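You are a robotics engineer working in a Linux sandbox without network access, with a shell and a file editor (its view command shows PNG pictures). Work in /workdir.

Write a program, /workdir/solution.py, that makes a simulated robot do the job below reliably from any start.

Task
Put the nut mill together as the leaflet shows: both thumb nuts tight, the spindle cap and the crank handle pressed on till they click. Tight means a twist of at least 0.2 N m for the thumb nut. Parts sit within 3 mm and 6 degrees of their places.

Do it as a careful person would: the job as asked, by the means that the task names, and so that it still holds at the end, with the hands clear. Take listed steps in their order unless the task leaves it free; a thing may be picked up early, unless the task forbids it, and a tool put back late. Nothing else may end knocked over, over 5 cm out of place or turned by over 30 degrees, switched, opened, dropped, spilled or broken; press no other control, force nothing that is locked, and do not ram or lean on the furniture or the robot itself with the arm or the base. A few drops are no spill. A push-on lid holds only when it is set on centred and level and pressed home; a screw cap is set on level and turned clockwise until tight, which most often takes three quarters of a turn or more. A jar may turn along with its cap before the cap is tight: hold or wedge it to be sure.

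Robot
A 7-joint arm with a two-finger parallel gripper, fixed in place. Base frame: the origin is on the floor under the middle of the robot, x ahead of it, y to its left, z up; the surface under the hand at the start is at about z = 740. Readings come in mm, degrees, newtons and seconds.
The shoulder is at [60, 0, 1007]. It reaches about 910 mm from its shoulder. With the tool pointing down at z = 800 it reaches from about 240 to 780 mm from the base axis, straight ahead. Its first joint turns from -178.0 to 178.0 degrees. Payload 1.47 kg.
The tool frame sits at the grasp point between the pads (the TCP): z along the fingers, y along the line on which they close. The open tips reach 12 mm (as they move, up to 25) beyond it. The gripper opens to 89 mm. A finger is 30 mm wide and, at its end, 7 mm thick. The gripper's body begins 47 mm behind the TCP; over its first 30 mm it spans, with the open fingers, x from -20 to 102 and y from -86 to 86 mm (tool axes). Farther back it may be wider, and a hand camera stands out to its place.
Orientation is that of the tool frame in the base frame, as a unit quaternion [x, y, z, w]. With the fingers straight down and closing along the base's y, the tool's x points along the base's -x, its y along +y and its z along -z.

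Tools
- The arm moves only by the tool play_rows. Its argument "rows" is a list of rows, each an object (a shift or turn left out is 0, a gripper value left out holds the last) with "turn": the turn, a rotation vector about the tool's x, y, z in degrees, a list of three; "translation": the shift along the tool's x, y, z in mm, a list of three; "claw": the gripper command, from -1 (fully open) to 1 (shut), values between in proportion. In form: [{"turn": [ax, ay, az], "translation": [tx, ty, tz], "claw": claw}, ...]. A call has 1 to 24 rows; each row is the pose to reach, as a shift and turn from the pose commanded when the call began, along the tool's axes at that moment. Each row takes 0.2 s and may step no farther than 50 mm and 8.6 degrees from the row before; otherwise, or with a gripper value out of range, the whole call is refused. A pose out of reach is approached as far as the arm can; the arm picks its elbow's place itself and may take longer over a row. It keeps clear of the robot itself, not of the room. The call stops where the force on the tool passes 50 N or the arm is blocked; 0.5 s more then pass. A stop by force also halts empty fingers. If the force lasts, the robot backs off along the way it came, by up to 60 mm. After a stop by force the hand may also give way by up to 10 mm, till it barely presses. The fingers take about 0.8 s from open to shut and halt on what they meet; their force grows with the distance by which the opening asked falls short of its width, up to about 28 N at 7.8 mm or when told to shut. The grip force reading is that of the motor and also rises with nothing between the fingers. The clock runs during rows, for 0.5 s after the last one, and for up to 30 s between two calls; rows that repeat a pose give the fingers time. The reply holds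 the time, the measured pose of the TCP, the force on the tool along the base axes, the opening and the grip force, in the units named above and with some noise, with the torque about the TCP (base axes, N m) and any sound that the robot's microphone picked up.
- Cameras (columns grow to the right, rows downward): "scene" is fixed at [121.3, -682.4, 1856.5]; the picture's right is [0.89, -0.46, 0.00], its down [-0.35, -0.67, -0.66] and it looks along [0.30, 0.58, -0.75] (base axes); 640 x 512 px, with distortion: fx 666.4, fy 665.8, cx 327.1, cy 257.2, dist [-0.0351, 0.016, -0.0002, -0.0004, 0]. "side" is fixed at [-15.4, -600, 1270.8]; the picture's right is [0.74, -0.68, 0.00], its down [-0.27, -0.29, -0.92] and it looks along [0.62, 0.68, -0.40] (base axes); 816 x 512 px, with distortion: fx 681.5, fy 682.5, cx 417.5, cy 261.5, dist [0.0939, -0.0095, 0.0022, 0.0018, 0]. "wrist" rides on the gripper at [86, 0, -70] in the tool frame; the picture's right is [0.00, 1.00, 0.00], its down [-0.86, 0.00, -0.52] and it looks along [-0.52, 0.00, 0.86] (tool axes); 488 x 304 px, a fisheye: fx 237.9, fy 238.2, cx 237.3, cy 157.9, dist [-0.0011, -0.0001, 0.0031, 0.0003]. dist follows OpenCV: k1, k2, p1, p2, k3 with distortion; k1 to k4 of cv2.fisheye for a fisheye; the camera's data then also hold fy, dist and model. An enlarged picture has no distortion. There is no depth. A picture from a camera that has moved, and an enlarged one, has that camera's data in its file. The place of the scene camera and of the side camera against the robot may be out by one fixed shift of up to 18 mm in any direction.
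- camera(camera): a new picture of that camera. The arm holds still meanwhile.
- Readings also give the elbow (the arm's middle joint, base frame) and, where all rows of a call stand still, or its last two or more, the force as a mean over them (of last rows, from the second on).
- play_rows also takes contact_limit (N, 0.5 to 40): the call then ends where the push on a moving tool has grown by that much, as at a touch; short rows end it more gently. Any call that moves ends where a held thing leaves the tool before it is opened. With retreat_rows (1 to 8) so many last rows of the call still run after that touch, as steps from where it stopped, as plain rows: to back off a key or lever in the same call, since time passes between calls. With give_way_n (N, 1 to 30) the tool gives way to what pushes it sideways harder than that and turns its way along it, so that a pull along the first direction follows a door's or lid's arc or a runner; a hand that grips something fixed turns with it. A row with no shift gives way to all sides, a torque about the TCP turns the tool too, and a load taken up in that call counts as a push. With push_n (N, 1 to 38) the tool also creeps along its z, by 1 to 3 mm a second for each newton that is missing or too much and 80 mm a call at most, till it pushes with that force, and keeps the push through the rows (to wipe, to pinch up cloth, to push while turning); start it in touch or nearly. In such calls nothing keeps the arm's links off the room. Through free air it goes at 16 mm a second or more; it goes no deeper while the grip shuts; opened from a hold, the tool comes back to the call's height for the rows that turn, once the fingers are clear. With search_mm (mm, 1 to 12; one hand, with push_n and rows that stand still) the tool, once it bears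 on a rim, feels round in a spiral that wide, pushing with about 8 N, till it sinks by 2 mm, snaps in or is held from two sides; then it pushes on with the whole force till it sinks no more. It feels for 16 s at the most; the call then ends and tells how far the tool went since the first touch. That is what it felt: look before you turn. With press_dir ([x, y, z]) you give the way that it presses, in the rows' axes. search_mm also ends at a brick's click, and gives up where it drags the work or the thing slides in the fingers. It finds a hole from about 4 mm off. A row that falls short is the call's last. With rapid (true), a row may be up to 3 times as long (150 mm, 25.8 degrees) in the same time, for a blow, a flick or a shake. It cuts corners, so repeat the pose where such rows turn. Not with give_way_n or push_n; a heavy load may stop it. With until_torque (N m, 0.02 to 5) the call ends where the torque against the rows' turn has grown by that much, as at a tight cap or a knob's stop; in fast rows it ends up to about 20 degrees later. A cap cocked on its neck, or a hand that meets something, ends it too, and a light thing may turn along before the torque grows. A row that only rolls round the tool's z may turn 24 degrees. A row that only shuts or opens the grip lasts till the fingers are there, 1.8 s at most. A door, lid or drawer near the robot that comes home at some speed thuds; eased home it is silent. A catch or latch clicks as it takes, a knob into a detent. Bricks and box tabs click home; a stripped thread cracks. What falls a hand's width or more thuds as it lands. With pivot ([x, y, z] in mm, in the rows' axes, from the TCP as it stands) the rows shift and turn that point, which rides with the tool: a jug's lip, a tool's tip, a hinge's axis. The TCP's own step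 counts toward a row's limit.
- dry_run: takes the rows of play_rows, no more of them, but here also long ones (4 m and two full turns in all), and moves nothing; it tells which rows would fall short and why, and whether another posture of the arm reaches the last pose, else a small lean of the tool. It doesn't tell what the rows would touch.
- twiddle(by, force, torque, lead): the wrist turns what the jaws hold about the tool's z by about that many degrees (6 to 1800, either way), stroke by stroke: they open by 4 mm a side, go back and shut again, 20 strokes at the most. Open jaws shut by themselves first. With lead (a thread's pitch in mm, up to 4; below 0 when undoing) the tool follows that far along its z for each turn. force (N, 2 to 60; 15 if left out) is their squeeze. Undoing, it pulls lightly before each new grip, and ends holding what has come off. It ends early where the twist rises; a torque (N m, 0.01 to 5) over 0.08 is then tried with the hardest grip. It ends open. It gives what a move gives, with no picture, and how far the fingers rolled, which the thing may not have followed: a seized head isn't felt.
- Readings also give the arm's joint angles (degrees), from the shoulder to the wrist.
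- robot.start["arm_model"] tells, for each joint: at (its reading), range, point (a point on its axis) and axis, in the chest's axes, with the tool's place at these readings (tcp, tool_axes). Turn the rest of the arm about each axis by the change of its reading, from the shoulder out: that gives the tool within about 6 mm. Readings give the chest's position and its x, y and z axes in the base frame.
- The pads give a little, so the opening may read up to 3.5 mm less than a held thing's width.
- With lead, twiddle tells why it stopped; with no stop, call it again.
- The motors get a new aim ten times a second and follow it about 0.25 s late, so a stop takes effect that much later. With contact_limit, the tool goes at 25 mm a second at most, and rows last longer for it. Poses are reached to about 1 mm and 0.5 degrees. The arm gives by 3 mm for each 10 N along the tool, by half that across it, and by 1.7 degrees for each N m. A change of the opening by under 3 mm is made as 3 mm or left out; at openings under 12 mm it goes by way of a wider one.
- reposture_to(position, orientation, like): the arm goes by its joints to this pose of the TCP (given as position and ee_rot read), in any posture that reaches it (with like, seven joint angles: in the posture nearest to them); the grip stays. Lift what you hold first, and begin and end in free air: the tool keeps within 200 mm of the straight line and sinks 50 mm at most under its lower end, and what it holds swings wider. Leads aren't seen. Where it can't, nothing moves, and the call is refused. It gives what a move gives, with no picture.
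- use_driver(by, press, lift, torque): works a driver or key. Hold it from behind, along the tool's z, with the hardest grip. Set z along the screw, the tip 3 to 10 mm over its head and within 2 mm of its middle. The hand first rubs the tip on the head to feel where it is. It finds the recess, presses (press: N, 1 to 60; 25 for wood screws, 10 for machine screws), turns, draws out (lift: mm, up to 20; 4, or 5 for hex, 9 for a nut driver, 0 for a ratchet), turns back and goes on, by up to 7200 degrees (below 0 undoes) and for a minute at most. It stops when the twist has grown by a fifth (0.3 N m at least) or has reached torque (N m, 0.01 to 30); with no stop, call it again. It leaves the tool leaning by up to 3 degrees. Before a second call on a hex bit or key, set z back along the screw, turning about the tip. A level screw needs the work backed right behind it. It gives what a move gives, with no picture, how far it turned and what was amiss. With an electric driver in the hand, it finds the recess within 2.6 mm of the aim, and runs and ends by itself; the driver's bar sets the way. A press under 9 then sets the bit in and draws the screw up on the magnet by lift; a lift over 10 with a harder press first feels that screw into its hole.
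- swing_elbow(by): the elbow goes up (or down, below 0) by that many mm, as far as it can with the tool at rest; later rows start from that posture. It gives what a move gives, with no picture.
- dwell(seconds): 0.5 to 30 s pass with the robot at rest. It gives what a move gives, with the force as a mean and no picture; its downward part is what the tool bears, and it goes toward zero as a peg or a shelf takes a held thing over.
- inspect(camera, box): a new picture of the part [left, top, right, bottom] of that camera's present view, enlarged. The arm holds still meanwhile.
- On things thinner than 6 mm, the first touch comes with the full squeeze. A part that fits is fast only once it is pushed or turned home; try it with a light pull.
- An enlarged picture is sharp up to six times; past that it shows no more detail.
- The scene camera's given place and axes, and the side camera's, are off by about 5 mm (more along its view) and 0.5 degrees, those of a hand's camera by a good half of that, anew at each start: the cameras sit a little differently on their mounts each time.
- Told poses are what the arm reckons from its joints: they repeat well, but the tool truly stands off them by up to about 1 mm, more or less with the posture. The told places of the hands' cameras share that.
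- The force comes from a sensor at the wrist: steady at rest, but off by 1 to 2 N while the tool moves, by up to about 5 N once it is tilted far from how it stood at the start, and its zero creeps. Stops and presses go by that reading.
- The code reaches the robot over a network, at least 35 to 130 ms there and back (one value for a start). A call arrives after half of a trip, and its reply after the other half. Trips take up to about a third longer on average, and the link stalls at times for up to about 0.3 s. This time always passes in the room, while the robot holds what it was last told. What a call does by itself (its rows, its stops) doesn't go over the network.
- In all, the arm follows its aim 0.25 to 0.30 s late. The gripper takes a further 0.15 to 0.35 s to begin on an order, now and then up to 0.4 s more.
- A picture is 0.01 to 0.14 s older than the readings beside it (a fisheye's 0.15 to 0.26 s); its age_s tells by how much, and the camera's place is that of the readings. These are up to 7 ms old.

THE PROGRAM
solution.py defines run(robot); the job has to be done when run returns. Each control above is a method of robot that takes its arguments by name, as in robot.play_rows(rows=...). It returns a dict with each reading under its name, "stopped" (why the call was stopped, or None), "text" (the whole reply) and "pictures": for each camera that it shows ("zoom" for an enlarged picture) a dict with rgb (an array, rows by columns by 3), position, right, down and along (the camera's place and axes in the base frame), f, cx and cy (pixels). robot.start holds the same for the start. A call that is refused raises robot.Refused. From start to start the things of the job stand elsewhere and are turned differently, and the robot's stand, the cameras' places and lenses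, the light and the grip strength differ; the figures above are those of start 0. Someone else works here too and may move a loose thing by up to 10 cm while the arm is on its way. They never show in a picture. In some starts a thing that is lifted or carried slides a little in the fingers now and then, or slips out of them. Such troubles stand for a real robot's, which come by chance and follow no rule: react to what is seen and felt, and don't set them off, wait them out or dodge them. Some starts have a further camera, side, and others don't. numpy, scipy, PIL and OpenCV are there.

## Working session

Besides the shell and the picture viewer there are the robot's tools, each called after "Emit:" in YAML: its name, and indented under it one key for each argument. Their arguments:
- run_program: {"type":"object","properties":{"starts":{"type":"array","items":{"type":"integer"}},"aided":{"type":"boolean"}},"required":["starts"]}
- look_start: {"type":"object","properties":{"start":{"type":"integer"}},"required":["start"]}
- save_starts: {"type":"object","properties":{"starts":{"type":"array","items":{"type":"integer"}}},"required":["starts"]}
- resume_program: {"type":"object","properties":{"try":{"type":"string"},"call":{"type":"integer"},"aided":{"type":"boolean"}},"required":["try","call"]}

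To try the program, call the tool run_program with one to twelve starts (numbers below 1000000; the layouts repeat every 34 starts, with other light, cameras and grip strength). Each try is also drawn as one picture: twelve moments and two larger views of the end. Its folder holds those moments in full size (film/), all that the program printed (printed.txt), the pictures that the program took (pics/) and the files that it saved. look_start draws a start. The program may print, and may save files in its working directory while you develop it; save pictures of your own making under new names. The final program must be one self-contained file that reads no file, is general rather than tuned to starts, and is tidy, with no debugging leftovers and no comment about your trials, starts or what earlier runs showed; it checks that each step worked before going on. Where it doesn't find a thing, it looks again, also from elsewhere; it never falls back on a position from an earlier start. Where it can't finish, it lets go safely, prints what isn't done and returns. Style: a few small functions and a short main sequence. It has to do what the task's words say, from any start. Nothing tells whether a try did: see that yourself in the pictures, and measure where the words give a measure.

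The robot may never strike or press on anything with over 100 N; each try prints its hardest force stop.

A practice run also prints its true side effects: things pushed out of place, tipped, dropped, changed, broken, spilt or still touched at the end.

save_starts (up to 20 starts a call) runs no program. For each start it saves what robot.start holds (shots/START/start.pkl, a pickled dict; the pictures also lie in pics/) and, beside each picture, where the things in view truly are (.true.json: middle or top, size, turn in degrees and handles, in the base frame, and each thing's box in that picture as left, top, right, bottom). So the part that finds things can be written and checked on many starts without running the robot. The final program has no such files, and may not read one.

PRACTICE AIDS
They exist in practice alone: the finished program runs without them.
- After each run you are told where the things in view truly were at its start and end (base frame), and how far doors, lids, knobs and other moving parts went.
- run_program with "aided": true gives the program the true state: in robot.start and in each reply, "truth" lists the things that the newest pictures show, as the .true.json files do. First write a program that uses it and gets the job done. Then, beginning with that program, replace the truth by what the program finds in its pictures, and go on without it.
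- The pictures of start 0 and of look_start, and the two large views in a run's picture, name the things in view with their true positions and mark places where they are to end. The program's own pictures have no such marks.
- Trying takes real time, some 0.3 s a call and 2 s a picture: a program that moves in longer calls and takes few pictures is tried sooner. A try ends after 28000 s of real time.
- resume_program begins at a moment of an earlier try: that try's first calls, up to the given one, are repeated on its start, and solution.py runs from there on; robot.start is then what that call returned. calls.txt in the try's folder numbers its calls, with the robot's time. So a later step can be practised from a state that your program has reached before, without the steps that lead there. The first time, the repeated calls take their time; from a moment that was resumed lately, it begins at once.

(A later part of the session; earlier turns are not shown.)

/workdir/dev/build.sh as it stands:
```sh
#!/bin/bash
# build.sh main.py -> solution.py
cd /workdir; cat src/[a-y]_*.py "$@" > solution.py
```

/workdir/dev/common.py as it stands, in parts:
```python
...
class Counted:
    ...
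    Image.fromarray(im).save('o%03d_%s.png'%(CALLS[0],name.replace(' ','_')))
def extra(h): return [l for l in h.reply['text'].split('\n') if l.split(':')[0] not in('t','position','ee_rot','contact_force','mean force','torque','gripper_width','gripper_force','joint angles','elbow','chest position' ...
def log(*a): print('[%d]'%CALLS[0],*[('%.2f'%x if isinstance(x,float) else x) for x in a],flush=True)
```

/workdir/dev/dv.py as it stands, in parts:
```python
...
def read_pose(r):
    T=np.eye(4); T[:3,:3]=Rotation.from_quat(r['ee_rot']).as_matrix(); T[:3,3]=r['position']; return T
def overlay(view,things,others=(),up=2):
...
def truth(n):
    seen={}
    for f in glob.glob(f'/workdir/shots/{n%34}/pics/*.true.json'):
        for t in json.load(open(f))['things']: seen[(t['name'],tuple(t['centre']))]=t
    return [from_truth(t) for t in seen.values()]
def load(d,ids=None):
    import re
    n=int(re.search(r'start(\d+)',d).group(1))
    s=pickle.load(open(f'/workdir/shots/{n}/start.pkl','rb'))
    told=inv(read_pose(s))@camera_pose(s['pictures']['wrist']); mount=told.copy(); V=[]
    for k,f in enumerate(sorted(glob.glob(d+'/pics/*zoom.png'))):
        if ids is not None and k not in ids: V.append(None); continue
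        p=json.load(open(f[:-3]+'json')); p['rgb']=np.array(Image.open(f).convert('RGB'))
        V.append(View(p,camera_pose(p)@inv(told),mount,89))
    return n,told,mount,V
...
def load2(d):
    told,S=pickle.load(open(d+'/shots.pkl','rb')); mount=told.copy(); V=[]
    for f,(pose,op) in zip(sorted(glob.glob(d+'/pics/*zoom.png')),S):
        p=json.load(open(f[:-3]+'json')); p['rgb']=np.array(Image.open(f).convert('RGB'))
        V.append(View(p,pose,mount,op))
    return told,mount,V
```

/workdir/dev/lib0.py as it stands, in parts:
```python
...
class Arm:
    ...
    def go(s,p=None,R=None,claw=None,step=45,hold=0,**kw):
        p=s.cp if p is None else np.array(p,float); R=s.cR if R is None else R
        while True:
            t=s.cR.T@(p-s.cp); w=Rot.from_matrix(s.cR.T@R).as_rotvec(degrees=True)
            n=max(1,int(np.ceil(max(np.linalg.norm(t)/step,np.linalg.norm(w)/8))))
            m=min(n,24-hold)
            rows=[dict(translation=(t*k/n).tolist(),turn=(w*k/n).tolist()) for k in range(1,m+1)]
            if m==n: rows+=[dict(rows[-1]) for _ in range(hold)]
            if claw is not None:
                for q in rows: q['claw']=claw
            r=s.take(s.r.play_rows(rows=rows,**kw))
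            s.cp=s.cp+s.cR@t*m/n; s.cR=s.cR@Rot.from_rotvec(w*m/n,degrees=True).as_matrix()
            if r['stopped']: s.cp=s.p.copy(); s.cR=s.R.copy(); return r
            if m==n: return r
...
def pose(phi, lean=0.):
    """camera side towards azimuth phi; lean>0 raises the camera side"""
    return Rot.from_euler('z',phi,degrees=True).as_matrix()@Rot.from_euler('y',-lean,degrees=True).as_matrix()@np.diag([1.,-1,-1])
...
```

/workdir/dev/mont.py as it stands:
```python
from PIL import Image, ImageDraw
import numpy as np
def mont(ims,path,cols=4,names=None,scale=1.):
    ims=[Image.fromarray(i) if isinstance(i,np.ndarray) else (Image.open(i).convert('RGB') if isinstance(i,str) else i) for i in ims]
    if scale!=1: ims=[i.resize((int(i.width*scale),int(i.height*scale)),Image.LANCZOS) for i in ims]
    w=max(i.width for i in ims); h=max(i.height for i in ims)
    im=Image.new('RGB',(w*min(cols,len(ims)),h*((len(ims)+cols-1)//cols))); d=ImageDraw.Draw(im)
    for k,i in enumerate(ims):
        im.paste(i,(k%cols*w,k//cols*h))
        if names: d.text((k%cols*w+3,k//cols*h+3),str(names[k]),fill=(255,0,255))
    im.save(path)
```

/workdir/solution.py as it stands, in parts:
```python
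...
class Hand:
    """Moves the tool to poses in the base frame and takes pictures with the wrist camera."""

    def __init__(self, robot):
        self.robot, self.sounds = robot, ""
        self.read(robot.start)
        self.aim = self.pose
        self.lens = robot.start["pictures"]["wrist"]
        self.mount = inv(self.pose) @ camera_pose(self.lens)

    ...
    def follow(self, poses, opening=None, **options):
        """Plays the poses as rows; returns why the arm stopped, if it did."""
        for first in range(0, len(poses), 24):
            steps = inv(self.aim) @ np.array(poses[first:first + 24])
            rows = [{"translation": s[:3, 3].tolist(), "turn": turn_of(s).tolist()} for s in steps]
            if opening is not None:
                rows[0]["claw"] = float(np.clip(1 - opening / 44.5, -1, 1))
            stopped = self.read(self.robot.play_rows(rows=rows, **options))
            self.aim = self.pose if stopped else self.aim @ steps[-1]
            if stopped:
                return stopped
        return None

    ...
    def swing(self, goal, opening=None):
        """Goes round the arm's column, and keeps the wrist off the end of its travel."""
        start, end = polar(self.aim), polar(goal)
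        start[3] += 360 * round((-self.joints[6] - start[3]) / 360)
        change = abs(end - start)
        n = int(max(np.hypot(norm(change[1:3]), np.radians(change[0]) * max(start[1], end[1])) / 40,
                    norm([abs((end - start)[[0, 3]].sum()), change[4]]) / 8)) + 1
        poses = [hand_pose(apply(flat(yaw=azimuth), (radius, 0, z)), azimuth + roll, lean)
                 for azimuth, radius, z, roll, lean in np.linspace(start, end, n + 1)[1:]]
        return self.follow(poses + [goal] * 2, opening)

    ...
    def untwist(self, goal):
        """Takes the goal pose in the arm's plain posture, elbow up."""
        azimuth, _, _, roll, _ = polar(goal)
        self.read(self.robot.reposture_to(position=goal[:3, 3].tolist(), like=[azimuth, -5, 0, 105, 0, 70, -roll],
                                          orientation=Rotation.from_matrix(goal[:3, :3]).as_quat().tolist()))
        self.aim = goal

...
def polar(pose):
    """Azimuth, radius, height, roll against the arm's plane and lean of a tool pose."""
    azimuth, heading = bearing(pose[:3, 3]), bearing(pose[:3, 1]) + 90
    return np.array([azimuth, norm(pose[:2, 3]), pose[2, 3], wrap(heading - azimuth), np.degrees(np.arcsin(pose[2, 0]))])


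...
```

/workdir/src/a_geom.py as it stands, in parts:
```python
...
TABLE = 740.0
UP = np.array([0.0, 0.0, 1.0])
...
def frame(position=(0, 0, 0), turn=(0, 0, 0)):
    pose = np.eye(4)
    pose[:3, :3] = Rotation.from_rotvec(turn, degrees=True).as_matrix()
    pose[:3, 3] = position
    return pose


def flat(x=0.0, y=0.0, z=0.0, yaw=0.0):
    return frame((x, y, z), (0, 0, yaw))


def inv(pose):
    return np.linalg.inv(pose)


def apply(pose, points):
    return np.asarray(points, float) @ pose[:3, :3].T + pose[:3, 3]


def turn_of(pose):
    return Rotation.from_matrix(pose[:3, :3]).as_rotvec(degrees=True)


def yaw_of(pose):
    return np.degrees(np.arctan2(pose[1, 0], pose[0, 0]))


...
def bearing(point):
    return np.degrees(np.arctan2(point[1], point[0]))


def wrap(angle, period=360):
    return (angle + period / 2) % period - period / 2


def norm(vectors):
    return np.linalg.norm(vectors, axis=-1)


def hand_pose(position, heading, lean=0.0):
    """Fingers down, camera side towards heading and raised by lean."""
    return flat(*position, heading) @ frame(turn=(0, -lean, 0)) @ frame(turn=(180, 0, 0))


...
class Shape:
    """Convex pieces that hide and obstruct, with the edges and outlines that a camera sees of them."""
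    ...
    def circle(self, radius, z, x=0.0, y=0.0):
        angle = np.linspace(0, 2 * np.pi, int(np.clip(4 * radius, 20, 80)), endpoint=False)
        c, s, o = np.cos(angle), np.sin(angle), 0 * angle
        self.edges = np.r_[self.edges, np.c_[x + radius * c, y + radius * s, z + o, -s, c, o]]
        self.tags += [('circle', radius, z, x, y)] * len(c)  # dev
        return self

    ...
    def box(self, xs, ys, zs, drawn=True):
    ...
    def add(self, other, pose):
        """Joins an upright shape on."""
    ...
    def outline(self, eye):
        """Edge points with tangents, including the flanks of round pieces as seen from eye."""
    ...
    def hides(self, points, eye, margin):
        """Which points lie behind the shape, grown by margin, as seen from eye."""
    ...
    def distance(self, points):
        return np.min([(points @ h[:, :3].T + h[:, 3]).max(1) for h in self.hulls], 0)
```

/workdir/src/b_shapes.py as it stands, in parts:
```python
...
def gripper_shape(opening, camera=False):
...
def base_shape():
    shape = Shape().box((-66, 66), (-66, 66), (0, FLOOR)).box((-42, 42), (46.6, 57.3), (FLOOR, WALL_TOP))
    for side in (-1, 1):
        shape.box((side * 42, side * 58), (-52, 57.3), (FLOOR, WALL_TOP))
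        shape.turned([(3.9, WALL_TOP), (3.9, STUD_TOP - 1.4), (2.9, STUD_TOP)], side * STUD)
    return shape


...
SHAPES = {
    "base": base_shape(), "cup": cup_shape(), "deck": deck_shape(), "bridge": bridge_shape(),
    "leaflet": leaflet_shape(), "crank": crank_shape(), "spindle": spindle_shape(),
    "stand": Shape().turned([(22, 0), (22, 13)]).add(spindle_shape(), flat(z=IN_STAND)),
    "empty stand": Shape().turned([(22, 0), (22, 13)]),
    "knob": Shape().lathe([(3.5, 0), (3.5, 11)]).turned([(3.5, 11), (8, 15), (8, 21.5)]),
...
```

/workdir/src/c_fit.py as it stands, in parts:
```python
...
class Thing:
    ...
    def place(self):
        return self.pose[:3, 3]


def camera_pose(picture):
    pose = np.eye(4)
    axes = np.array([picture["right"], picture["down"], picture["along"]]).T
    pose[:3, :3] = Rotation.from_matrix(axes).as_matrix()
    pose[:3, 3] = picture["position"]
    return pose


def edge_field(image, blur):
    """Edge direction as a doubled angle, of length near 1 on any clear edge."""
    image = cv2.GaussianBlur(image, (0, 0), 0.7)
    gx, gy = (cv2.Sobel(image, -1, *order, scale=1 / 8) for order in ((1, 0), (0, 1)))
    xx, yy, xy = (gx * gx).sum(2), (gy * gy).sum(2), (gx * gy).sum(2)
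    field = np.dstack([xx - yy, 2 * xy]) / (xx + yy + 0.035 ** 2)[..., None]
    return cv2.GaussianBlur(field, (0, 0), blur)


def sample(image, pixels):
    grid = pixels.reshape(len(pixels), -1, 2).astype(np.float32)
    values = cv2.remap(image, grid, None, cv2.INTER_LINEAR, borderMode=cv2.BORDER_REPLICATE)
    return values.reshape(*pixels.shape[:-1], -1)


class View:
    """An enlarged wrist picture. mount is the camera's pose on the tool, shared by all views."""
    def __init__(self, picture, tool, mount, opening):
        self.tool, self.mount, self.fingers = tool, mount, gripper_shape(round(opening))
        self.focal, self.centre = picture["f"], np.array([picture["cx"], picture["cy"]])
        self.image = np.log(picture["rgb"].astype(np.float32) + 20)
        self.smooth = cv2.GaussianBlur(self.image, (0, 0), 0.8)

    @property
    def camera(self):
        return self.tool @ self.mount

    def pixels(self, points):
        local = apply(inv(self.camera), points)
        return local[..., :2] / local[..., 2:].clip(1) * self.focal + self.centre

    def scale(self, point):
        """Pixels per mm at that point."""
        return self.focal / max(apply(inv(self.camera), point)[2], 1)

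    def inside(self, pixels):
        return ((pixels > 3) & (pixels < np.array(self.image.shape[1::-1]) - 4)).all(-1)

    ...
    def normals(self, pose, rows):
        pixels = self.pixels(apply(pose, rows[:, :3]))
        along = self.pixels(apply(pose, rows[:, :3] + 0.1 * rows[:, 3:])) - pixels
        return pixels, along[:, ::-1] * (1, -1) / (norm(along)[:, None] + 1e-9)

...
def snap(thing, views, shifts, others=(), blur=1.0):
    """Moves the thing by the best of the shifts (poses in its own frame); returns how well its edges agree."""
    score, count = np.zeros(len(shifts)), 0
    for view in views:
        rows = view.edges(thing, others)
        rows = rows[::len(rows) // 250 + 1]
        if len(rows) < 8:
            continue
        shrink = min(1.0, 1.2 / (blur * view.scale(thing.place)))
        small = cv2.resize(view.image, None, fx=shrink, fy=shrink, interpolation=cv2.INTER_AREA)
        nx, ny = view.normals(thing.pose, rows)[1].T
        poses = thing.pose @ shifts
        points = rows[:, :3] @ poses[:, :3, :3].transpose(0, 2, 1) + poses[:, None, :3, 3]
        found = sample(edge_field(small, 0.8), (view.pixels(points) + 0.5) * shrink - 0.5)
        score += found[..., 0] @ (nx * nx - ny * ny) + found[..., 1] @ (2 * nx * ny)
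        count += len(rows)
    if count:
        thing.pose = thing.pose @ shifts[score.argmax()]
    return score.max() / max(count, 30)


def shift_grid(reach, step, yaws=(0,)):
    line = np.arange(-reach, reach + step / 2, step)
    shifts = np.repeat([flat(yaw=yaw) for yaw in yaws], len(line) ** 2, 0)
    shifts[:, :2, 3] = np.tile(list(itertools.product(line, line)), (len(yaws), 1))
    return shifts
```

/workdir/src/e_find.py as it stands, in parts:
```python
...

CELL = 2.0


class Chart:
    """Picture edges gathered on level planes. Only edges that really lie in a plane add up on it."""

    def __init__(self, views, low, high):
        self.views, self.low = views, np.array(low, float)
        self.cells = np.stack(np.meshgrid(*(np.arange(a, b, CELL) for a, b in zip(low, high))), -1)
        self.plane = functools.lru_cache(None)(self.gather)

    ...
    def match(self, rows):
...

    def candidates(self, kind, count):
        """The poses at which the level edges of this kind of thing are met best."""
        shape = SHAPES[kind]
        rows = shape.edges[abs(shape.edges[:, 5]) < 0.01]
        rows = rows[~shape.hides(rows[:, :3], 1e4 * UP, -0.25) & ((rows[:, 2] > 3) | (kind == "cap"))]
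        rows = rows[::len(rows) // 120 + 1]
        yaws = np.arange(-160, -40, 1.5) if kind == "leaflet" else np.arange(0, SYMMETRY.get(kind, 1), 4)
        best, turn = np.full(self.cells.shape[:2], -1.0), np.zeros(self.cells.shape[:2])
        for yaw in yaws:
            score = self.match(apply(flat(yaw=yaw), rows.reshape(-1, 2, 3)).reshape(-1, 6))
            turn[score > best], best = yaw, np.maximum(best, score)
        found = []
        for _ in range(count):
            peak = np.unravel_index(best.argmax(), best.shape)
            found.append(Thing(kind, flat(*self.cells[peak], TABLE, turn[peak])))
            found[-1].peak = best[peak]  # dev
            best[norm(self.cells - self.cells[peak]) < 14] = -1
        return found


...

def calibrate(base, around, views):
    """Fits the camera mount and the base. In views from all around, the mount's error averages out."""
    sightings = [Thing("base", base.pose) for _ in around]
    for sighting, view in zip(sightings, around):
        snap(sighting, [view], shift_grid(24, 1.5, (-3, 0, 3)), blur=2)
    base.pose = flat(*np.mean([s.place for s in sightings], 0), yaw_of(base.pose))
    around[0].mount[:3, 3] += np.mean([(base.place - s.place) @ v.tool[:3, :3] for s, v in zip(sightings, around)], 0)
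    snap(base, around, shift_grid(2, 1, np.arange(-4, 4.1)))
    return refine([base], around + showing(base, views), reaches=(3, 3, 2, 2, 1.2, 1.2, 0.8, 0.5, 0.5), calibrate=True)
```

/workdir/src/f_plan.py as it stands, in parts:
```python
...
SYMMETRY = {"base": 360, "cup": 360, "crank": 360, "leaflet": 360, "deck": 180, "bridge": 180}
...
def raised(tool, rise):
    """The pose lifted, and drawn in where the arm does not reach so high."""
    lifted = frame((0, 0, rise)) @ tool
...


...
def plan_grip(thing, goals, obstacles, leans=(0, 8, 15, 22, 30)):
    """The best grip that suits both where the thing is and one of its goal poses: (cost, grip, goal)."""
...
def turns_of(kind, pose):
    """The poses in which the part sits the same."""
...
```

```bash
cd /workdir; cat > src/d_hand.py <<'E'
# ---------------------------------------------------------------- the arm

SHOTS = []  # dev
class Mishap(Exception):
    """Something did not go as planned."""


class Hand:
    """Moves the tool to poses in the base frame and takes pictures with the wrist camera."""

    def __init__(self, robot):
        self.robot, self.heard = robot, ""
        self.read(robot.start)
        self.aim = self.pose
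        self.lens = robot.start["pictures"]["wrist"]
        self.mount = inv(self.pose) @ camera_pose(self.lens)

    def read(self, reply):
        self.reply = reply
        self.pose = frame(reply["position"], Rotation.from_quat(reply["ee_rot"]).as_rotvec(degrees=True))
        self.opening, self.joints = reply["gripper_width"], reply["joint angles"]
        self.force = np.array(reply.get("mean force", reply["contact_force"]))
        if extra(self): log("      >", [x[:150] for x in extra(self)], self.force, self.opening)  # dev
        return reply["stopped"]

    def follow(self, poses, opening=None, **options):
        """Plays the poses as rows; returns why the arm stopped, if it did."""
        for first in range(0, len(poses), 24):
            steps = inv(self.aim) @ np.array(poses[first:first + 24])
            rows = [{"translation": s[:3, 3].tolist(), "turn": turn_of(s).tolist()} for s in steps]
            if opening is not None:
                rows[0]["claw"] = float(np.clip(1 - opening / 44.5, -1, 1))
            stopped = self.read(self.robot.play_rows(rows=rows, **options))
            self.aim = self.pose if stopped else self.aim @ steps[-1]
            if stopped:
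                return stopped
        return None

    def travel(self, poses, opening=None):
        """A move through free air that ends at rest."""
        stopped = self.follow(poses + poses[-1:] * 2, opening)
        if stopped:
            raise Mishap(stopped)

    def line(self, goal, step=30, opening=None):
        self.travel(straight(self.aim, goal, step), opening)

    def rise(self, height):
        """Goes up until the TCP is that high over the table, gently at first."""
        total = TABLE + height - self.aim[2, 3]
        if total > 1:
            heights = [h for h in (6, 14, 24, 38) if h < total] + list(np.arange(total, 38, -30)[::-1])
            self.travel([raised(self.aim, h) for h in heights or [total]])

    def swing(self, goal, opening=None):
        """Goes round the arm's column, and keeps the wrist off the end of its travel."""
        start, end = polar(self.aim), polar(goal)
        start[3] += 360 * round((-self.joints[6] - start[3]) / 360)
        change = abs(end - start)
        n = int(max(np.hypot(norm(change[1:3]), np.radians(change[0]) * max(start[1], end[1])) / 40,
                    norm([abs((end - start)[[0, 3]].sum()), change[4]]) / 7.5)) + 1
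        poses = [hand_pose(apply(flat(yaw=azimuth), (radius, 0, z)), azimuth + roll, lean)
                 for azimuth, radius, z, roll, lean in np.linspace(start, end, n + 1)]
        self.travel(straight(self.aim, poses[0]) + poses[1:] + straight(poses[-1], goal), opening)

    def set_opening(self, opening):
        self.follow([self.aim], opening)

    def untwist(self, goal):
        """Takes the goal pose in the arm's plain posture, elbow up."""
        azimuth, _, _, roll, _ = polar(goal)
        self.read(self.robot.reposture_to(position=goal[:3, 3].tolist(), like=[azimuth, -5, 0, 105, 0, 70, -roll],
                                          orientation=Rotation.from_matrix(goal[:3, :3]).as_quat().tolist()))
        self.aim = goal

    def picture(self, box):
        picture = self.robot.inspect(camera="wrist", box=[int(v) for v in box])["pictures"]["zoom"]
        SHOTS.append((self.pose, self.opening))  # dev
        return View(picture, self.pose, self.mount, self.opening)

    def look(self, thing, margin):
        """An enlarged picture of the thing and margin mm around it."""
        local = apply(inv(self.pose @ self.mount) @ thing.pose, thing.shape.skin)
        off_axis = norm(local[:, :2]) + 1e-9
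        pixels = local[:, :2] * (np.arctan2(off_axis, local[:, 2]) / off_axis * self.lens["f"])[:, None]
        pixels += self.lens["cx"], self.lens["cy"]
        pad = max(margin * self.lens["f"] / norm(local).min(), 12)
        size = np.array(self.lens["rgb"].shape[1::-1])
        return self.picture([*np.clip(pixels.min(0) - pad, 0, size - 40), *np.clip(pixels.max(0) + pad, 40, size)])


def straight(start, goal, step=30):
    shift, turn = goal[:3, 3] - start[:3, 3], turn_of(inv(start) @ goal)
    n = int(max(norm(shift) / step, norm(turn) / 8)) + 1
    return [frame(shift * k / n) @ start @ frame(turn=turn * k / n) for k in range(1, n + 1)]


def polar(pose):
    """Azimuth, radius, height, roll against the arm's plane and lean of a tool pose."""
    azimuth, heading = bearing(pose[:3, 3]), bearing(pose[:3, 1]) + 90
    return np.array([azimuth, norm(pose[:2, 3]), pose[2, 3], wrap(heading - azimuth), np.degrees(np.arcsin(pose[2, 0]))])


E
python3 - <<'E'
p='/workdir/src/a_geom.py'; s=open(p).read()
s=s.replace('''def inv(pose):''','''def above(pose, height):
    return frame(height * UP) @ pose


def inv(pose):''')
open(p,'w').write(s)
p='/workdir/src/e_find.py'; s=open(p).read()
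head=s[:s.index('    def candidates(')]
head=head.replace('''CELL = 2.0
''','''CELL = 2.0
# Brightness, redness and blueness against the table, as logarithms; the most telling shapes come first.
COLOURS = {
    "base": (-0.5, -0.22, -0.1), "cup": (-0.41, 0.19, -0.24), "deck": (-0.32, -0.22, -0.1),
    "hopper": (-1.0, 0.44, -0.28), "bridge": (-0.4, -0.23, -0.12), "red ring": (-0.7, 0.8, -0.04),
    "nut": (-0.25, 0.23, -0.8), "collar": (-0.3, -0.35, 0.37), "burr ring": (-0.22, 0, 0),
    "stand": (-0.24, 0.02, 0), "sleeve": (-0.83, 0, 0), "auger": (0.13, 0.02, -0.03), "crank": (-0.57, 0, 0.04),
    "handle": (-0.48, 0.22, -0.15), "cap": (-0.72, 0, 0),
}
''').replace('''    def __init__(self, views, low, high):
        self.views, self.low = views, np.array(low, float)
        self.cells = np.stack(np.meshgrid(*(np.arange(a, b, CELL) for a, b in zip(low, high))), -1)
''','''    def __init__(self, views):
        self.views = views
        self.cells = np.stack(np.meshgrid(np.arange(150, 1000, CELL), np.arange(-750, 750, CELL)), -1)
''')
s=head+'''    def candidates(self, model, yaws, count):
        """The poses, turned about the vertical and shifted, at which the model's level edges are met best."""
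        rest = inv(flat(*model.place[:2], TABLE, yaw_of(model.pose))) @ model.pose
        eye = apply(inv(rest), 1e4 * UP)
        rows = model.shape.outline(eye)
        rows = rows[~model.shape.hides(rows[:, :3], eye, -0.25)]
        rows = np.c_[apply(rest, rows[:, :3]), rows[:, 3:] @ rest[:3, :3].T]
        rows = rows[(abs(rows[:, 5]) < 0.3) & ((rows[:, 2] > 3) | (model.kind == "cap"))]
        rows = rows[::len(rows) // 120 + 1]
        best, turn = np.full(self.cells.shape[:2], -1.0), np.zeros(self.cells.shape[:2])
        for yaw in yaws:
            score = self.match(apply(flat(yaw=yaw), rows.reshape(-1, 2, 3)).reshape(-1, 6))
            turn[score > best], best = yaw, np.maximum(best, score)
        if model.kind == "leaflet":
            best[norm(self.cells) < 550] = -1
        for _ in range(count):
            peak = np.unravel_index(best.argmax(), best.shape)
            yield Thing(model.kind, flat(*self.cells[peak], TABLE, turn[peak]) @ rest, model.shape)
            best[norm(self.cells - self.cells[peak]) < 14] = -1


def showing(thing, views):
    return [view for view in views if view.inside(view.pixels(thing.place + min(thing.shape.top, 40) / 2 * UP))]


def colour_gap(thing, views):
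    """By how much the colour of the thing's lower part is wrong for its kind."""
    skin = apply(thing.pose, thing.shape.skin)
    skin = skin[skin[:, 2] < TABLE + 65]
    middle, tints = (skin.min(0) + skin.max(0)) / 2, []
    around = middle + (skin - middle) * (1 + 24 / norm(skin - middle)[:, None])
    around[:, 2] = TABLE
    for view in views:
        own, table = (np.median(sample(view.smooth, view.pixels(p)), 0) for p in (middle + 0.8 * (skin - middle), around))
        red, green, blue = own - table
        tints.append((green, red - green, blue - green))
    known = np.array(COLOURS[thing.kind])
    gap = np.median(tints, 0) - known
    return max(0, abs(gap[0]) - 0.25) / 2 + max(0, norm(gap[1:]) - 0.06 - 0.25 * norm(known[1:]))


def overlaps(thing, other):
    middles = [apply(t.pose, (t.shape.skin.min(0) + t.shape.skin.max(0)) / 2) * (1, 1, 0) + (TABLE + 4) * UP
               for t in (thing, other)]
    return any(t.shape.distance(apply(inv(t.pose), [m]))[0] < 5 for t, m in zip((other, thing), middles))


def turn_to_knob(cup, views):
    """A cup looks the same from both ends but for its knob."""
    poses = [cup.pose, cup.pose @ flat(yaw=180)]
    knobs = [Thing("knob", pose @ frame((0, -46, 24), (90, 0, 0))) for pose in poses]
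    body = Thing("cup", cup.pose, Shape().box((-40, 40), (-45, 45), (0, 48)))
    scores = [snap(knob, views, shift_grid(1, 1), [body]) for knob in knobs]
    log("knob", np.array(scores))  # dev
    cup.pose = poses[np.argmax(scores)]


def find(chart, model, known):
    """The thing in the chart that is most like the model and clear of the known things, or None."""
    turned = model.kind in SYMMETRY
    best, most = None, 0.36
    scores = []  # dev
    for thing in chart.candidates(model, np.arange(0, SYMMETRY.get(model.kind, 1), 4), 6 if turned else 16):
        views = showing(thing, chart.views)
        if views and not any(overlaps(thing, other) for other in known):
            score = snap(thing, views, shift_grid(4, 1, range(-2, 3) if turned else [0]), known) - colour_gap(thing, views)
            scores.append(score)  # dev
            if score > most:
                best, most = thing, score
    log("find", model.kind, np.sort(scores)[::-1][:3], best and best.place, best and round(yaw_of(best.pose)))  # dev
    if best and best.kind == "cup":
        turn_to_knob(best, showing(best, chart.views))
    return best


def find_leaflet(chart):
    """Its ruled lines give its plane; sliding it along them gives its ends."""
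    leaflet = next(chart.candidates(Thing("leaflet", flat(z=TABLE)), np.arange(-160, -40, 1.5), 1))
    snap(leaflet, chart.views, shift_grid(4, 1, (-1, -0.5, 0, 0.5, 1)))
    for _ in range(2):
        score = snap(leaflet, chart.views, np.array([flat(x) for x in range(-250, 251)]))
    log("leaflet", float(score), leaflet.place, yaw_of(leaflet.pose))  # dev
    return [leaflet] if score > 0.3 else []


'''+s[s.index('def calibrate('):]
open(p,'w').write(s)
E
cat > dev/t_find.py <<'E'
exec(open('dev/dv.py').read())
import time
def log(*a): print('  ',*[('%.2f'%x if isinstance(x,float) else x) for x in a]) if a[0] in('knob','leaflet') or a[1] in ('handle','cap','crank','stand') else None
for n in map(int,sys.argv[1:]):
    told,mount,V=load2(f'runs/009_start{n}'); T=truth(n); t0=time.time(); print(n)
    for t in T:
        if t.kind=='spindle': t.kind='stand'
    b=find(Chart(V[:32]),Thing('base',flat(z=TABLE)),[]); calibrate(b,V[32:],V[:32])
    C=Chart(V[:32]); K=[b]+find_leaflet(C)
    for kind in list(COLOURS)[1:]:
        for _ in range(2 if kind in('nut','sleeve') else 1):
            x=find(C,Thing(kind,flat(z=TABLE)),K)
            if x is None: print('   MISSING',kind); continue
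            K.append(x); tt=[t for t in T if t.kind==kind]
            if tt:
                t=min(tt,key=lambda t:norm(t.place-x.place)); e=norm((t.place-x.place)[:2]); a=wrap(yaw_of(t.pose)-yaw_of(x.pose),SYMMETRY.get(kind,1))
                if e>3 or abs(a)>2: print('   WRONG',kind,e,a)
    pickle.dump([(t.kind,t.pose) for t in K],open(f'dev/layout{n}.pkl','wb')); print('   %.0fs'%(time.time()-t0))
E
(OMP_NUM_THREADS=1 python3 dev/t_find.py 0 1 2 4 6 > /tmp/a & OMP_NUM_THREADS=1 python3 dev/t_find.py 8 9 11 12 14 >/tmp/b; wait; cat /tmp/a /tmp/b)
```

```text
0
   leaflet 0.70 [761.86 104.   740.  ] -88.00
   knob [-0.02  0.23]
   find stand [0.63 0.36 0.36] [719. 194. 740.] 0
   find crank [0.52 0.36 0.29] [526. -58. 740.] 83
   find handle [0.58 0.4  0.39] [471. -20. 740.] 0
   find cap [0.71 0.35 0.26] [674. -25. 740.] 0
   70s
1
   leaflet 0.72 [865.    81.98 740.  ] -91.00
   knob [0.07 0.17]
   find stand [0.63 0.43 0.4 ] [819. 134. 740.] 0
   find crank [0.44 0.27 0.16] [477.37 -50.37 740.  ] -62
   find handle [0.63 0.35 0.32] [682.  18. 740.] 0
   find cap [0.72 0.4  0.39] [565. -17. 740.] 0
   60s
2
   leaflet 0.67 [808.07 162.03 740.  ] -90.50
   knob [ 0.27 -0.03]
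   find stand [0.61 0.26 0.07] [766. 265. 740.] 0
   find crank [0.56 0.27 0.23] [ 514. -124.  740.] 75
   find handle [0.63 0.45 0.42] [763. 178. 740.] 0
   find cap [0.72 0.19 0.18] [553. 232. 740.] 0
   63s
4
   leaflet 0.69 [766.  60. 740.] -90.00
   knob [ 0.32 -0.02]
   find stand [0.61 0.37 0.34] [716.  89. 740.] 0
   find crank [0.51 0.28 0.27] [ 582. -178.  740.] 2
   WRONG crank 0.9390052993481539 -3.0
   find handle [0.64 0.38 0.36] [ 519. -131.  740.] 0
   find cap [0.76 0.38 0.29] [ 492. -243.  740.] 0
   66s
6
   leaflet 0.70 [815.03  60.99 740.  ] -90.00
   knob [0.01 0.2 ]
   find stand [0.6  0.35 0.34] [669. 136. 740.] 0
   find crank [0.5  0.3  0.19] [452.87  32.5  740.  ] -58
   find handle [0.66 0.34 0.33] [ 698. -188.  740.] 0
   find cap [0.77 0.43 0.4 ] [ 588. -190.  740.] 0
   67s
8
   leaflet 0.70 [ 814.02 -348.59  740.  ] -136.00
   knob [-0.01  0.43]
   find stand [0.6 0.2 0.1] [ 747. -322.  740.] 0
   find crank [0.51 0.4  0.17] [ 425.36 -445.26  740.  ] 107
   find handle [0.85 0.61 0.04] [ 530. -521.  740.] 0
   find cap [0.69 0.19 0.16] [ 721. -122.  740.] 0
   67s
9
   leaflet 0.68 [820.22 157.   740.  ] -92.50
   knob [ 0.26 -0.01]
   find stand [0.59 0.26 0.16] [764. 223. 740.] 0
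   find crank [0.53 0.21 0.13] [410.32 146.62 740.  ] -31
   find handle [0.6  0.41 0.37] [622. 284. 740.] 0
   find cap [0.8  0.13 0.11] [386.  61. 740.] 0
   63s
11
   leaflet 0.71 [821.09 154.04 740.  ] -92.50
   knob [0.23 0.01]
   find stand [ 0.63  0.21 -0.04] [761. 238. 740.] 0
   find crank [ 0.59  0.09 -0.05] [ 572.14 -110.99  740.  ] 8
   find handle [0.6  0.42 0.35] [764. 161. 740.] 0
   find cap [0.75 0.19 0.12] [505. -14. 740.] 0
   66s
12
   leaflet 0.68 [818. 292. 740.] -90.50
   knob [0.19 0.02]
   find stand [0.61 0.25 0.1 ] [781. 225. 740.] 0
   find crank [0.53 0.23 0.04] [ 511.33 -105.26  740.  ] 132
   find handle [0.65 0.45 0.4 ] [784. 129. 740.] 0
   find cap [0.78 0.23 0.23] [626.   6. 740.] 0
   68s
14
   leaflet 0.71 [872.03   6.   740.  ] -90.00
   knob [0.26 0.01]
   find stand [0.6  0.37 0.35] [835.  91. 740.] 0
   find crank [0.53 0.23 0.16] [ 541.05 -252.31  740.  ] 106
   find handle [0.65 0.38 0.34] [570. -63. 740.] 0
   find cap [0.7  0.39 0.37] [ 714. -245.  740.] 0
   67s/workdir/src/a_geom.py:152: RuntimeWarning: divide by zero encountered in scalar divide
  cosine = (r0 + slope * (eye[2] - z0)) / np.hypot(eye[0] - x, eye[1] - y)
/workdir/src/a_geom.py:152: RuntimeWarning: divide by zero encountered in scalar divide
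  cosine = (r0 + slope * (eye[2] - z0)) / np.hypot(eye[0] - x, eye[1] - y)
```

```bash
cd /workdir; ls -la --time-style=full-iso runs/009_start*/printed.txt | awk '{print $7,$9}'; python3 - <<'E'
p='/workdir/src/a_geom.py'; s=open(p).read()
s=s.replace("/ np.hypot(eye[0] - x, eye[1] - y)","/ (np.hypot(eye[0] - x, eye[1] - y) + 1e-9)")
open(p,'w').write(s)
p='/workdir/src/c_fit.py'; s=open(p).read()
s=s.replace('''    image = cv2.GaussianBlur(image, (0, 0), 0.7)
''','')
s=s.replace('''        self.image = np.log(picture["rgb"].astype(np.float32) + 20)
        self.smooth = cv2.GaussianBlur(self.image, (0, 0), 0.8)
''','''        self.image = cv2.GaussianBlur(np.log(picture["rgb"].astype(np.float32) + 20), (0, 0), 0.75)
''').replace("self.smooth","self.image")
s=s.replace('''        shrink = min(1.0, 1.2 / (blur * view.scale(thing.place)))
        small = cv2.resize(view.image, None, fx=shrink, fy=shrink, interpolation=cv2.INTER_AREA)
        nx, ny = view.normals(thing.pose, rows)[1].T
        poses = thing.pose @ shifts
        points = rows[:, :3] @ poses[:, :3, :3].transpose(0, 2, 1) + poses[:, None, :3, 3]
        found = sample(edge_field(small, 0.8), (view.pixels(points) + 0.5) * shrink - 0.5)
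''','''        poses = thing.pose @ shifts
        pixels = view.pixels(rows[:, :3] @ poses[:, :3, :3].transpose(0, 2, 1) + poses[:, None, :3, 3])
        (left, top), (right, bottom) = (np.maximum(p, 0).astype(int) for p in (pixels.min((0, 1)) - 12, pixels.max((0, 1)) + 12))
        shrink = np.clip(1.2 / (blur * view.scale(thing.place)), 0.1, 1)
        small = cv2.resize(view.image[top:bottom, left:right], None, fx=shrink, fy=shrink, interpolation=cv2.INTER_AREA)
        found = sample(edge_field(cv2.GaussianBlur(small, (0, 0), 0.75 - shrink / 2), 0.8), (pixels - (left, top) + 0.5) * shrink - 0.5)
        nx, ny = view.normals(thing.pose, rows)[1].T
''').replace("return score.max() / max(count, 30)","return score.max() / max(count, 30 * len(views), 30)")
open(p,'w').write(s)
p='/workdir/src/e_find.py'; s=open(p).read()
s=s.replace("view.smooth","view.image").replace("functools.lru_cache(None)(self.gather)","functools.lru_cache(14)(self.gather)")
s=s.replace("edge_field(sample(view.image, pixels), 0.8)","edge_field(sample(view.image, pixels), 0.9)")
a=s.index("def overlaps("); b=s.index("def turn_to_knob")
s=s[:a]+'''def overlaps(thing, other):
    if norm(thing.place - other.place) > 300:
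        return False
    return any(a.shape.distance(apply(inv(a.pose) @ b.pose, b.shape.skin)).min() < -1.5 for a, b in ((thing, other), (other, thing)))


'''+s[b:]
open(p,'w').write(s)
E
(OMP_NUM_THREADS=1 python3 dev/t_find.py 0 1 2 4 6 > /tmp/a & OMP_NUM_THREADS=1 python3 -m cProfile -o /tmp/prof dev/t_find.py 8 9 11 12 14 >/tmp/b; wait; cat /tmp/a /tmp/b | grep -vE "crank \[|leaflet|stand" | tr '\n' ' ' | sed 's/ \+/ /g'); python3 -c "
import pstats; pstats.Stats('/tmp/prof').sort_stats('tottime').print_stats(8)" | tail -14 | cut -c1-150
```

```text
07:00:17.327705166 runs/009_start0/printed.txt
07:00:18.467999496 runs/009_start1/printed.txt
07:00:18.201527917 runs/009_start11/printed.txt
07:01:18.519950184 runs/009_start12/printed.txt
07:01:16.636692687 runs/009_start14/printed.txt
07:00:15.679392739 runs/009_start2/printed.txt
07:00:53.705427881 runs/009_start4/printed.txt
07:00:47.380965745 runs/009_start6/printed.txt
07:00:55.387798918 runs/009_start8/printed.txt
07:00:58.845543584 runs/009_start9/printed.txt
0 knob [-0.02 0.23] find handle [0.58 0.4 0.39] [471. -20. 740.] 0 find cap [0.72 0.35 0.27] [674. -25. 740.] 0 74s 1 knob [0.07 0.17] find handle [0.63 0.35 0.32] [682. 18. 740.] 0 find cap [0.72 0.4 0.39] [565. -17. 740.] 0 71s 2 knob [ 0.27 -0.04] find handle [0.62 0.45 0.43] [763. 178. 740.] 0 find cap [0.72 0.25 0.2 ] [553. 232. 740.] 0 66s 4 knob [ 0.33 -0.02] WRONG crank 0.9390052993481539 -3.0 find handle [0.64 0.38 0.37] [ 519. -131. 740.] 0 find cap [0.76 0.38 0.3 ] [ 492. -243. 740.] 0 61s 6 knob [0.01 0.2 ] find handle [0.66 0.32 0.29] [ 698. -188. 740.] 0 find cap [0.77 0.66 0.44] [ 588. -190. 740.] 0 74s 8 knob [-0.01 0.43] find handle [0.61 0.03 0.02] [ 685. -166. 740.] 0 find cap [0.69 0.68 0.17] [ 721. -122. 740.] 0 76s 9 knob [-0.01 0.26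] find handle [0.61 0.43 0.38] [622. 284. 740.] 0 find cap [0.8 0.47 0.18] [386. 61. 740.] 0 74s 11 knob [0.01 0.23] find handle [0.6 0.42 0.35] [764. 161. 740.] 0 find cap [0.74 0.73 0.15] [505. -14. 740.] 0 68s 12 knob [0.19 0.02] find handle [0.65 0.45 0.4 ] [784. 129. 740.] 0 find cap [0.78 0.24 0.24] [626. 6. 740.] 0 67s 14 knob [0.26 0.01] find handle [0.64 0.38 0.35] [570. -63. 740.] 0 find cap [0.72 0.7 0.39] [ 541. -253. 740.] 0 WRONG cap 172.23530416264836 -1.4210854715202004e-14 77s    Ordered by: internal time
   List reduced from 2489 to 8 due to restriction <8>

   ncalls  tottime  percall  cumtime  percall filename:lineno(function)
   443374   93.727    0.000   93.727    0.000 {method 'reduce' of 'numpy.ufunc' objects}
   236120   71.629    0.000   71.629    0.000 {addWeighted}
     2260   27.444    0.012  300.012    0.133 /workdir/src/e_find.py:35(match)
    66123   24.490    0.000   51.727    0.001 /workdir/src/c_fit.py:46(pixels)
    15617   24.220    0.002   24.220    0.002 {remap}
   157754   22.189    0.000   22.254    0.000 /workdir/src/a_geom.py:36(apply)
    53082   15.119    0.000   34.783    0.001 /workdir/src/c_fit.py:54(inside)
     7631   13.448    0.002   83.770    0.011 /workdir/src/c_fit.py:20(edge_field)
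```

```bash
cd /workdir; python3 - <<'E'
p='/workdir/src/c_fit.py'; s=open(p).read()
s=s.replace("xx, yy, xy = (gx * gx).sum(2), (gy * gy).sum(2), (gx * gy).sum(2)","xx, yy, xy = (cv2.transform(product, np.ones((1, 3))) for product in (gx * gx, gy * gy, gx * gy))")
s=s.replace("        return ((pixels > 3) & (pixels < np.array(self.image.shape[1::-1]) - 4)).all(-1)","        u, v = pixels[..., 0], pixels[..., 1]\n        return (u > 3) & (v > 3) & (u < self.image.shape[1] - 4) & (v < self.image.shape[0] - 4)")
s=s.replace('''        local = apply(inv(self.camera), points)
        return local[..., :2] / local[..., 2:].clip(1) * self.focal + self.centre
''','''        local = cv2.transform(np.reshape(points, (-1, 1, 3)), inv(self.camera)[:3]).reshape(np.shape(points))
        scale = self.focal / local[..., 2].clip(1)
        return np.stack([local[..., 0] * scale + self.centre[0], local[..., 1] * scale + self.centre[1]], -1)
''')
open(p,'w').write(s)
p='/workdir/src/e_find.py'; s=open(p).read()
a=s.index("def overlaps("); b=s.index("def turn_to_knob")
s=s[:a]+'''def overlaps(thing, other):
    def core_in(a, b):
        core = 0.6 * a.shape.skin + 0.4 * a.shape.skin.mean(0)
        return b.shape.distance(apply(inv(b.pose) @ a.pose, core)).min() < 0

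    return norm(thing.place - other.place) < 300 and (core_in(thing, other) or core_in(other, thing))


'''+s[b:]
s=s.replace("rows = rows[::len(rows) // 120 + 1]","rows = rows[::len(rows) // 90 + 1]").replace("np.arange(150, 1000, CELL), np.arange(-750, 750, CELL)","np.arange(180, 980, CELL), np.arange(-700, 700, CELL)")
s=s.replace("6 if turned else 16","4 if turned else 16")
open(p,'w').write(s)
E
(OMP_NUM_THREADS=1 python3 dev/t_find.py 0 1 2 4 6 > /tmp/a & OMP_NUM_THREADS=1 python3 dev/t_find.py 8 9 11 12 14 >/tmp/b; wait; cat /tmp/a /tmp/b | grep -vE "crank \[|leaflet|stand|knob" | tr '\n' ' ' | sed 's/ \+/ /g')
```

```text
0 find handle [0.58 0.4 0.39] [471. -20. 740.] 0 find cap [0.72 0.27 0.25] [674. -25. 740.] 0 45s 1 find handle [0.63 0.35 0.32] [682. 18. 740.] 0 find cap [0.72 0.39 0.35] [565. -17. 740.] 0 47s 2 find handle [0.62 0.45 0.43] [763. 178. 740.] 0 find cap [0.72 0.2 0.18] [553. 232. 740.] 0 40s 4 find handle [0.64 0.38 0.37] [ 519. -131. 740.] 0 find cap [0.76 0.3 0.2 ] [ 492. -243. 740.] 0 43s 6 find handle [0.66 0.34 0.33] [ 698. -188. 740.] 0 find cap [0.77 0.44 0.4 ] [ 588. -190. 740.] 0 41s 8 find handle [0.61 0.03 0.02] [ 685. -166. 740.] 0 find cap [0.69 0.17 0.07] [ 721. -122. 740.] 0 43s 9 find handle [0.61 0.43 0.38] [622. 284. 740.] 0 find cap [0.8 0.13 0.13] [386. 61. 740.] 0 48s 11 find handle [0.59 0.42 0.35] [764. 161. 740.] 0 find cap [0.72 0.16 0.01] [505. -14. 740.] 0 41s 12 find handle [0.65 0.45 0.4 ] [784. 129. 740.] 0 find cap [0.78 0.24 0.24] [626. 6. 740.] 0 44s 14 find handle [0.64 0.38 0.34] [570. -63. 740.] 0 find cap [0.7 0.37 0.28] [ 714. -245. 740.] 0 39s 
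```

```bash
cd /workdir; cat > dev/t_plan.py <<'E'
exec(open('dev/dv.py').read())
import os,time
PLAN=[('cup',(0,0,10),0),('deck',(0,0,64),0),('burr ring',(0,0,70),0),('spindle',(0,0,64),0),('auger',(0,0,98),10),('sleeve',(-50,0,70),0),('sleeve',(50,0,70),0),('hopper',(0,0,85),10),('bridge',(0,0,144),0),('nut',(-50,0,152),0),('nut',(50,0,152),0),('collar',(0,0,152),0),('red ring',(0,0,164),0),('crank',(0,0,175),0),('cap',(0,0,190),0),('handle',(68,0,182),0)]
for n in range(17):
    if os.path.exists(f'dev/layout{n}.pkl'): T=[Thing(k,p) for k,p in pickle.load(open(f'dev/layout{n}.pkl','rb'))]
    else:
        T=truth(n); sp=[t for t in T if t.kind=='spindle'][0]; T.append(Thing('leaflet',flat(sp.place[0]+47,sp.place[1]-60,740,-90)))
    for t in T:
        if t.kind=='stand': t.kind='spindle'; t.shape=SHAPES['spindle']; t.pose=above(t.pose,7)
    b=[t for t in T if t.kind=='base'][0]; b.shape=base_shape(); out=[]; t0=time.time()
    for kind,at,short in PLAN:
        ts=[t for t in T if t.kind==kind]
        if not ts: continue
        t=ts[0]; T.remove(t)
        c,g,goal=plan_grip(t,turns_of(kind,above(b.pose@frame(at),short)),T,*([(0,)] if kind=='nut' else []))
        if c>9: out.append('%s %.0f'%(kind,c)+(' L%.0f'%polar(g)[4] if g is not None else ' r%.0f'%norm(t.place[:2])))
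        b.shape.add(t.shape,frame(at))
    print(n,'%.0fs'%(time.time()-t0),'; '.join(out))
E
OMP_NUM_THREADS=1 python3 dev/t_plan.py
```

```text
0 8s crank 11 L0
1 5s deck inf r824; bridge 11 L8; crank inf r480
2 6s bridge inf r711; crank 9 L0
3 7s crank 11 L0
4 5s bridge inf r656; nut 10 L0; crank 9 L0
5 5s deck 13 L0; crank inf r552
6 8s deck inf r778; nut 12 L0; crank 10 L0
7 6s deck inf r772; bridge inf r704; crank 9 L0
8 5s deck inf r859; crank 9 L0
9 7s deck inf r807; crank 10 L8
10 5s crank 10 L0
11 5s deck inf r808; crank 9 L0
12 5s deck inf r803; crank 10 L0
13 7s crank 10 L0
14 5s deck inf r823; burr ring inf r847; crank 9 L0
15 7s deck inf r795; bridge inf r713; crank 11 L0
16 8s bridge inf r634; crank 10 L8
```

```bash
cd /workdir; cat > dev/m_grip.py <<'E'
def run(robot):
    robot=Counted(robot); h=Hand(robot); cam=robot.start['pictures']['side']; C=camera_pose(cam)
    p=np.array([330,-250,1030.]); az=bearing(p-C[:3,3])
    h.untwist(hand_pose((400,0,1100),0)); out=[]
    for head,ws in ((az,(89,48,20)),(az-90,(48,))):
        h.swing(hand_pose(p,head))
        for w in ws:
            h.set_opening(w); h.follow([h.aim])
            l=apply(inv(C),p+(0,0,65)); u=l[:2]/l[2]*cam['f']+(cam['cx'],cam['cy']); r=130*cam['f']/l[2]
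            z=robot.inspect(camera='side',box=[int(u[0]-r),int(u[1]-r),int(u[0]+r),int(u[1]+r)])['pictures']['zoom']
            out.append((z,h.pose,h.opening))
    pickle.dump(out,open('grip.pkl','wb'))
E
dev/build.sh dev/common.py dev/m_grip.py; python3 -c "import solution"
```

```text
(no output)
```

Emit:
run_program:
  starts: [0]
  aided: true

```text
start 0: the program ran to its end; ended at 19 s after 15 calls; force stops 0; side effects: none; picture: runs/010_start0/film.png
truly, at the start (base frame, mm): nut mill base middle [516.0, 129.0, 825.0], turned -91.0 degrees; meal cup middle [450.0, 320.0, 764.0], turned -72.0 degrees; mill deck middle [675.0, 301.0, 750.0], turned -90.0 degrees; burr ring middle [389.0, 82.0, 754.0], turned -139.0 degrees; burr spindle middle [718.0, 194.0, 813.0], turned -88.0 degrees; feed auger middle [547.0, -166.0, 756.0], turned -84.0 degrees; copper hopper middle [736.0, -177.0, 766.0], turned -127.0 degrees; spacer sleeve middle [658.0, -84.0, 777.0], turned -66.0 degrees; spacer sleeve middle [726.0, -26.0, 777.0], turned -116.0 degrees; mill bridge middle [673.0, 80.0, 744.0], turned -85.0 degrees; blue thrust collar middle [452.0, -71.0, 746.0], turned 178.0 degrees; red setting ring middle [602.0, -61.0, 745.0], turned 143.0 degrees; mill crank middle [530.0, -25.0, 756.0], turned 83.0 degrees; thumb nut middle [424.0, -23.0, 747.0], turned 171.0 degrees; thumb nut middle [385.0, 150.0, 747.0], turned 12.0 degrees; spindle cap middle [673.0, -25.0, 749.0], turned 26.0 degrees
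truly, at the end (base frame, mm): nut mill base middle [516.0, 129.0, 825.0], turned -91.0 degrees; meal cup middle [450.0, 320.0, 764.0], turned -72.0 degrees; mill deck middle [675.0, 301.0, 750.0], turned -90.0 degrees; burr ring middle [389.0, 82.0, 754.0], turned -139.0 degrees; burr spindle middle [718.0, 194.0, 813.0], turned -88.0 degrees; feed auger middle [547.0, -166.0, 756.0], turned -84.0 degrees; copper hopper middle [736.0, -177.0, 766.0], turned -127.0 degrees; spacer sleeve middle [658.0, -84.0, 777.0], turned -66.0 degrees; spacer sleeve middle [726.0, -26.0, 777.0], turned -116.0 degrees; mill bridge middle [673.0, 80.0, 744.0], turned -85.0 degrees; blue thrust collar middle [452.0, -71.0, 746.0], turned 178.0 degrees; red setting ring middle [602.0, -61.0, 745.0], turned 143.0 degrees; mill crank middle [530.0, -25.0, 756.0], turned 83.0 degrees; thumb nut middle [424.0, -23.0, 747.0], turned 171.0 degrees; thumb nut middle [385.0, 150.0, 747.0], turned 12.0 degrees; spindle cap middle [673.0, -25.0, 749.0], turned 26.0 degrees
```

```bash
cd /workdir; cat > dev/t_x.py <<'E'
exec(open('dev/dv.py').read())
ims=[]
for k,(z,pose,w) in enumerate(pickle.load(open('runs/010_start0/grip.pkl','rb'))):
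    v=View(z,np.eye(4),camera_pose(z),89)
    a=np.arange(-120,120,.4); zz=np.arange(-160,40,.4); A,Zz=np.meshgrid(a,zz)
    P=np.dstack([0*A,A,Zz]) if k<3 else np.dstack([A,0*A,Zz])
    im=cv2.remap(z['rgb'],v.pixels(apply(pose,P)).astype(np.float32),None,cv2.INTER_CUBIC)
    im=(255*(im/255.)**.6).astype(np.uint8)
    m=(gripper_shape(round(w),True).distance(P.reshape(-1,3))<0).reshape(A.shape).astype(np.uint8)
    cv2.drawContours(im,cv2.findContours(m,cv2.RETR_LIST,cv2.CHAIN_APPROX_NONE)[0],-1,(255,0,255),1)
    for g in range(-120,120,20):
        for h in range(-160,40,20): cv2.circle(im,(int((g+120)/.4),int((h+160)/.4)),1,(0,255,0) if g and h else (255,255,0),-1)
    ims.append(im); print(w)
mont(ims,'pics/m1.png',2)
E
python3 dev/t_x.py
```

```text
88.9
47.9
19.9
47.9
```

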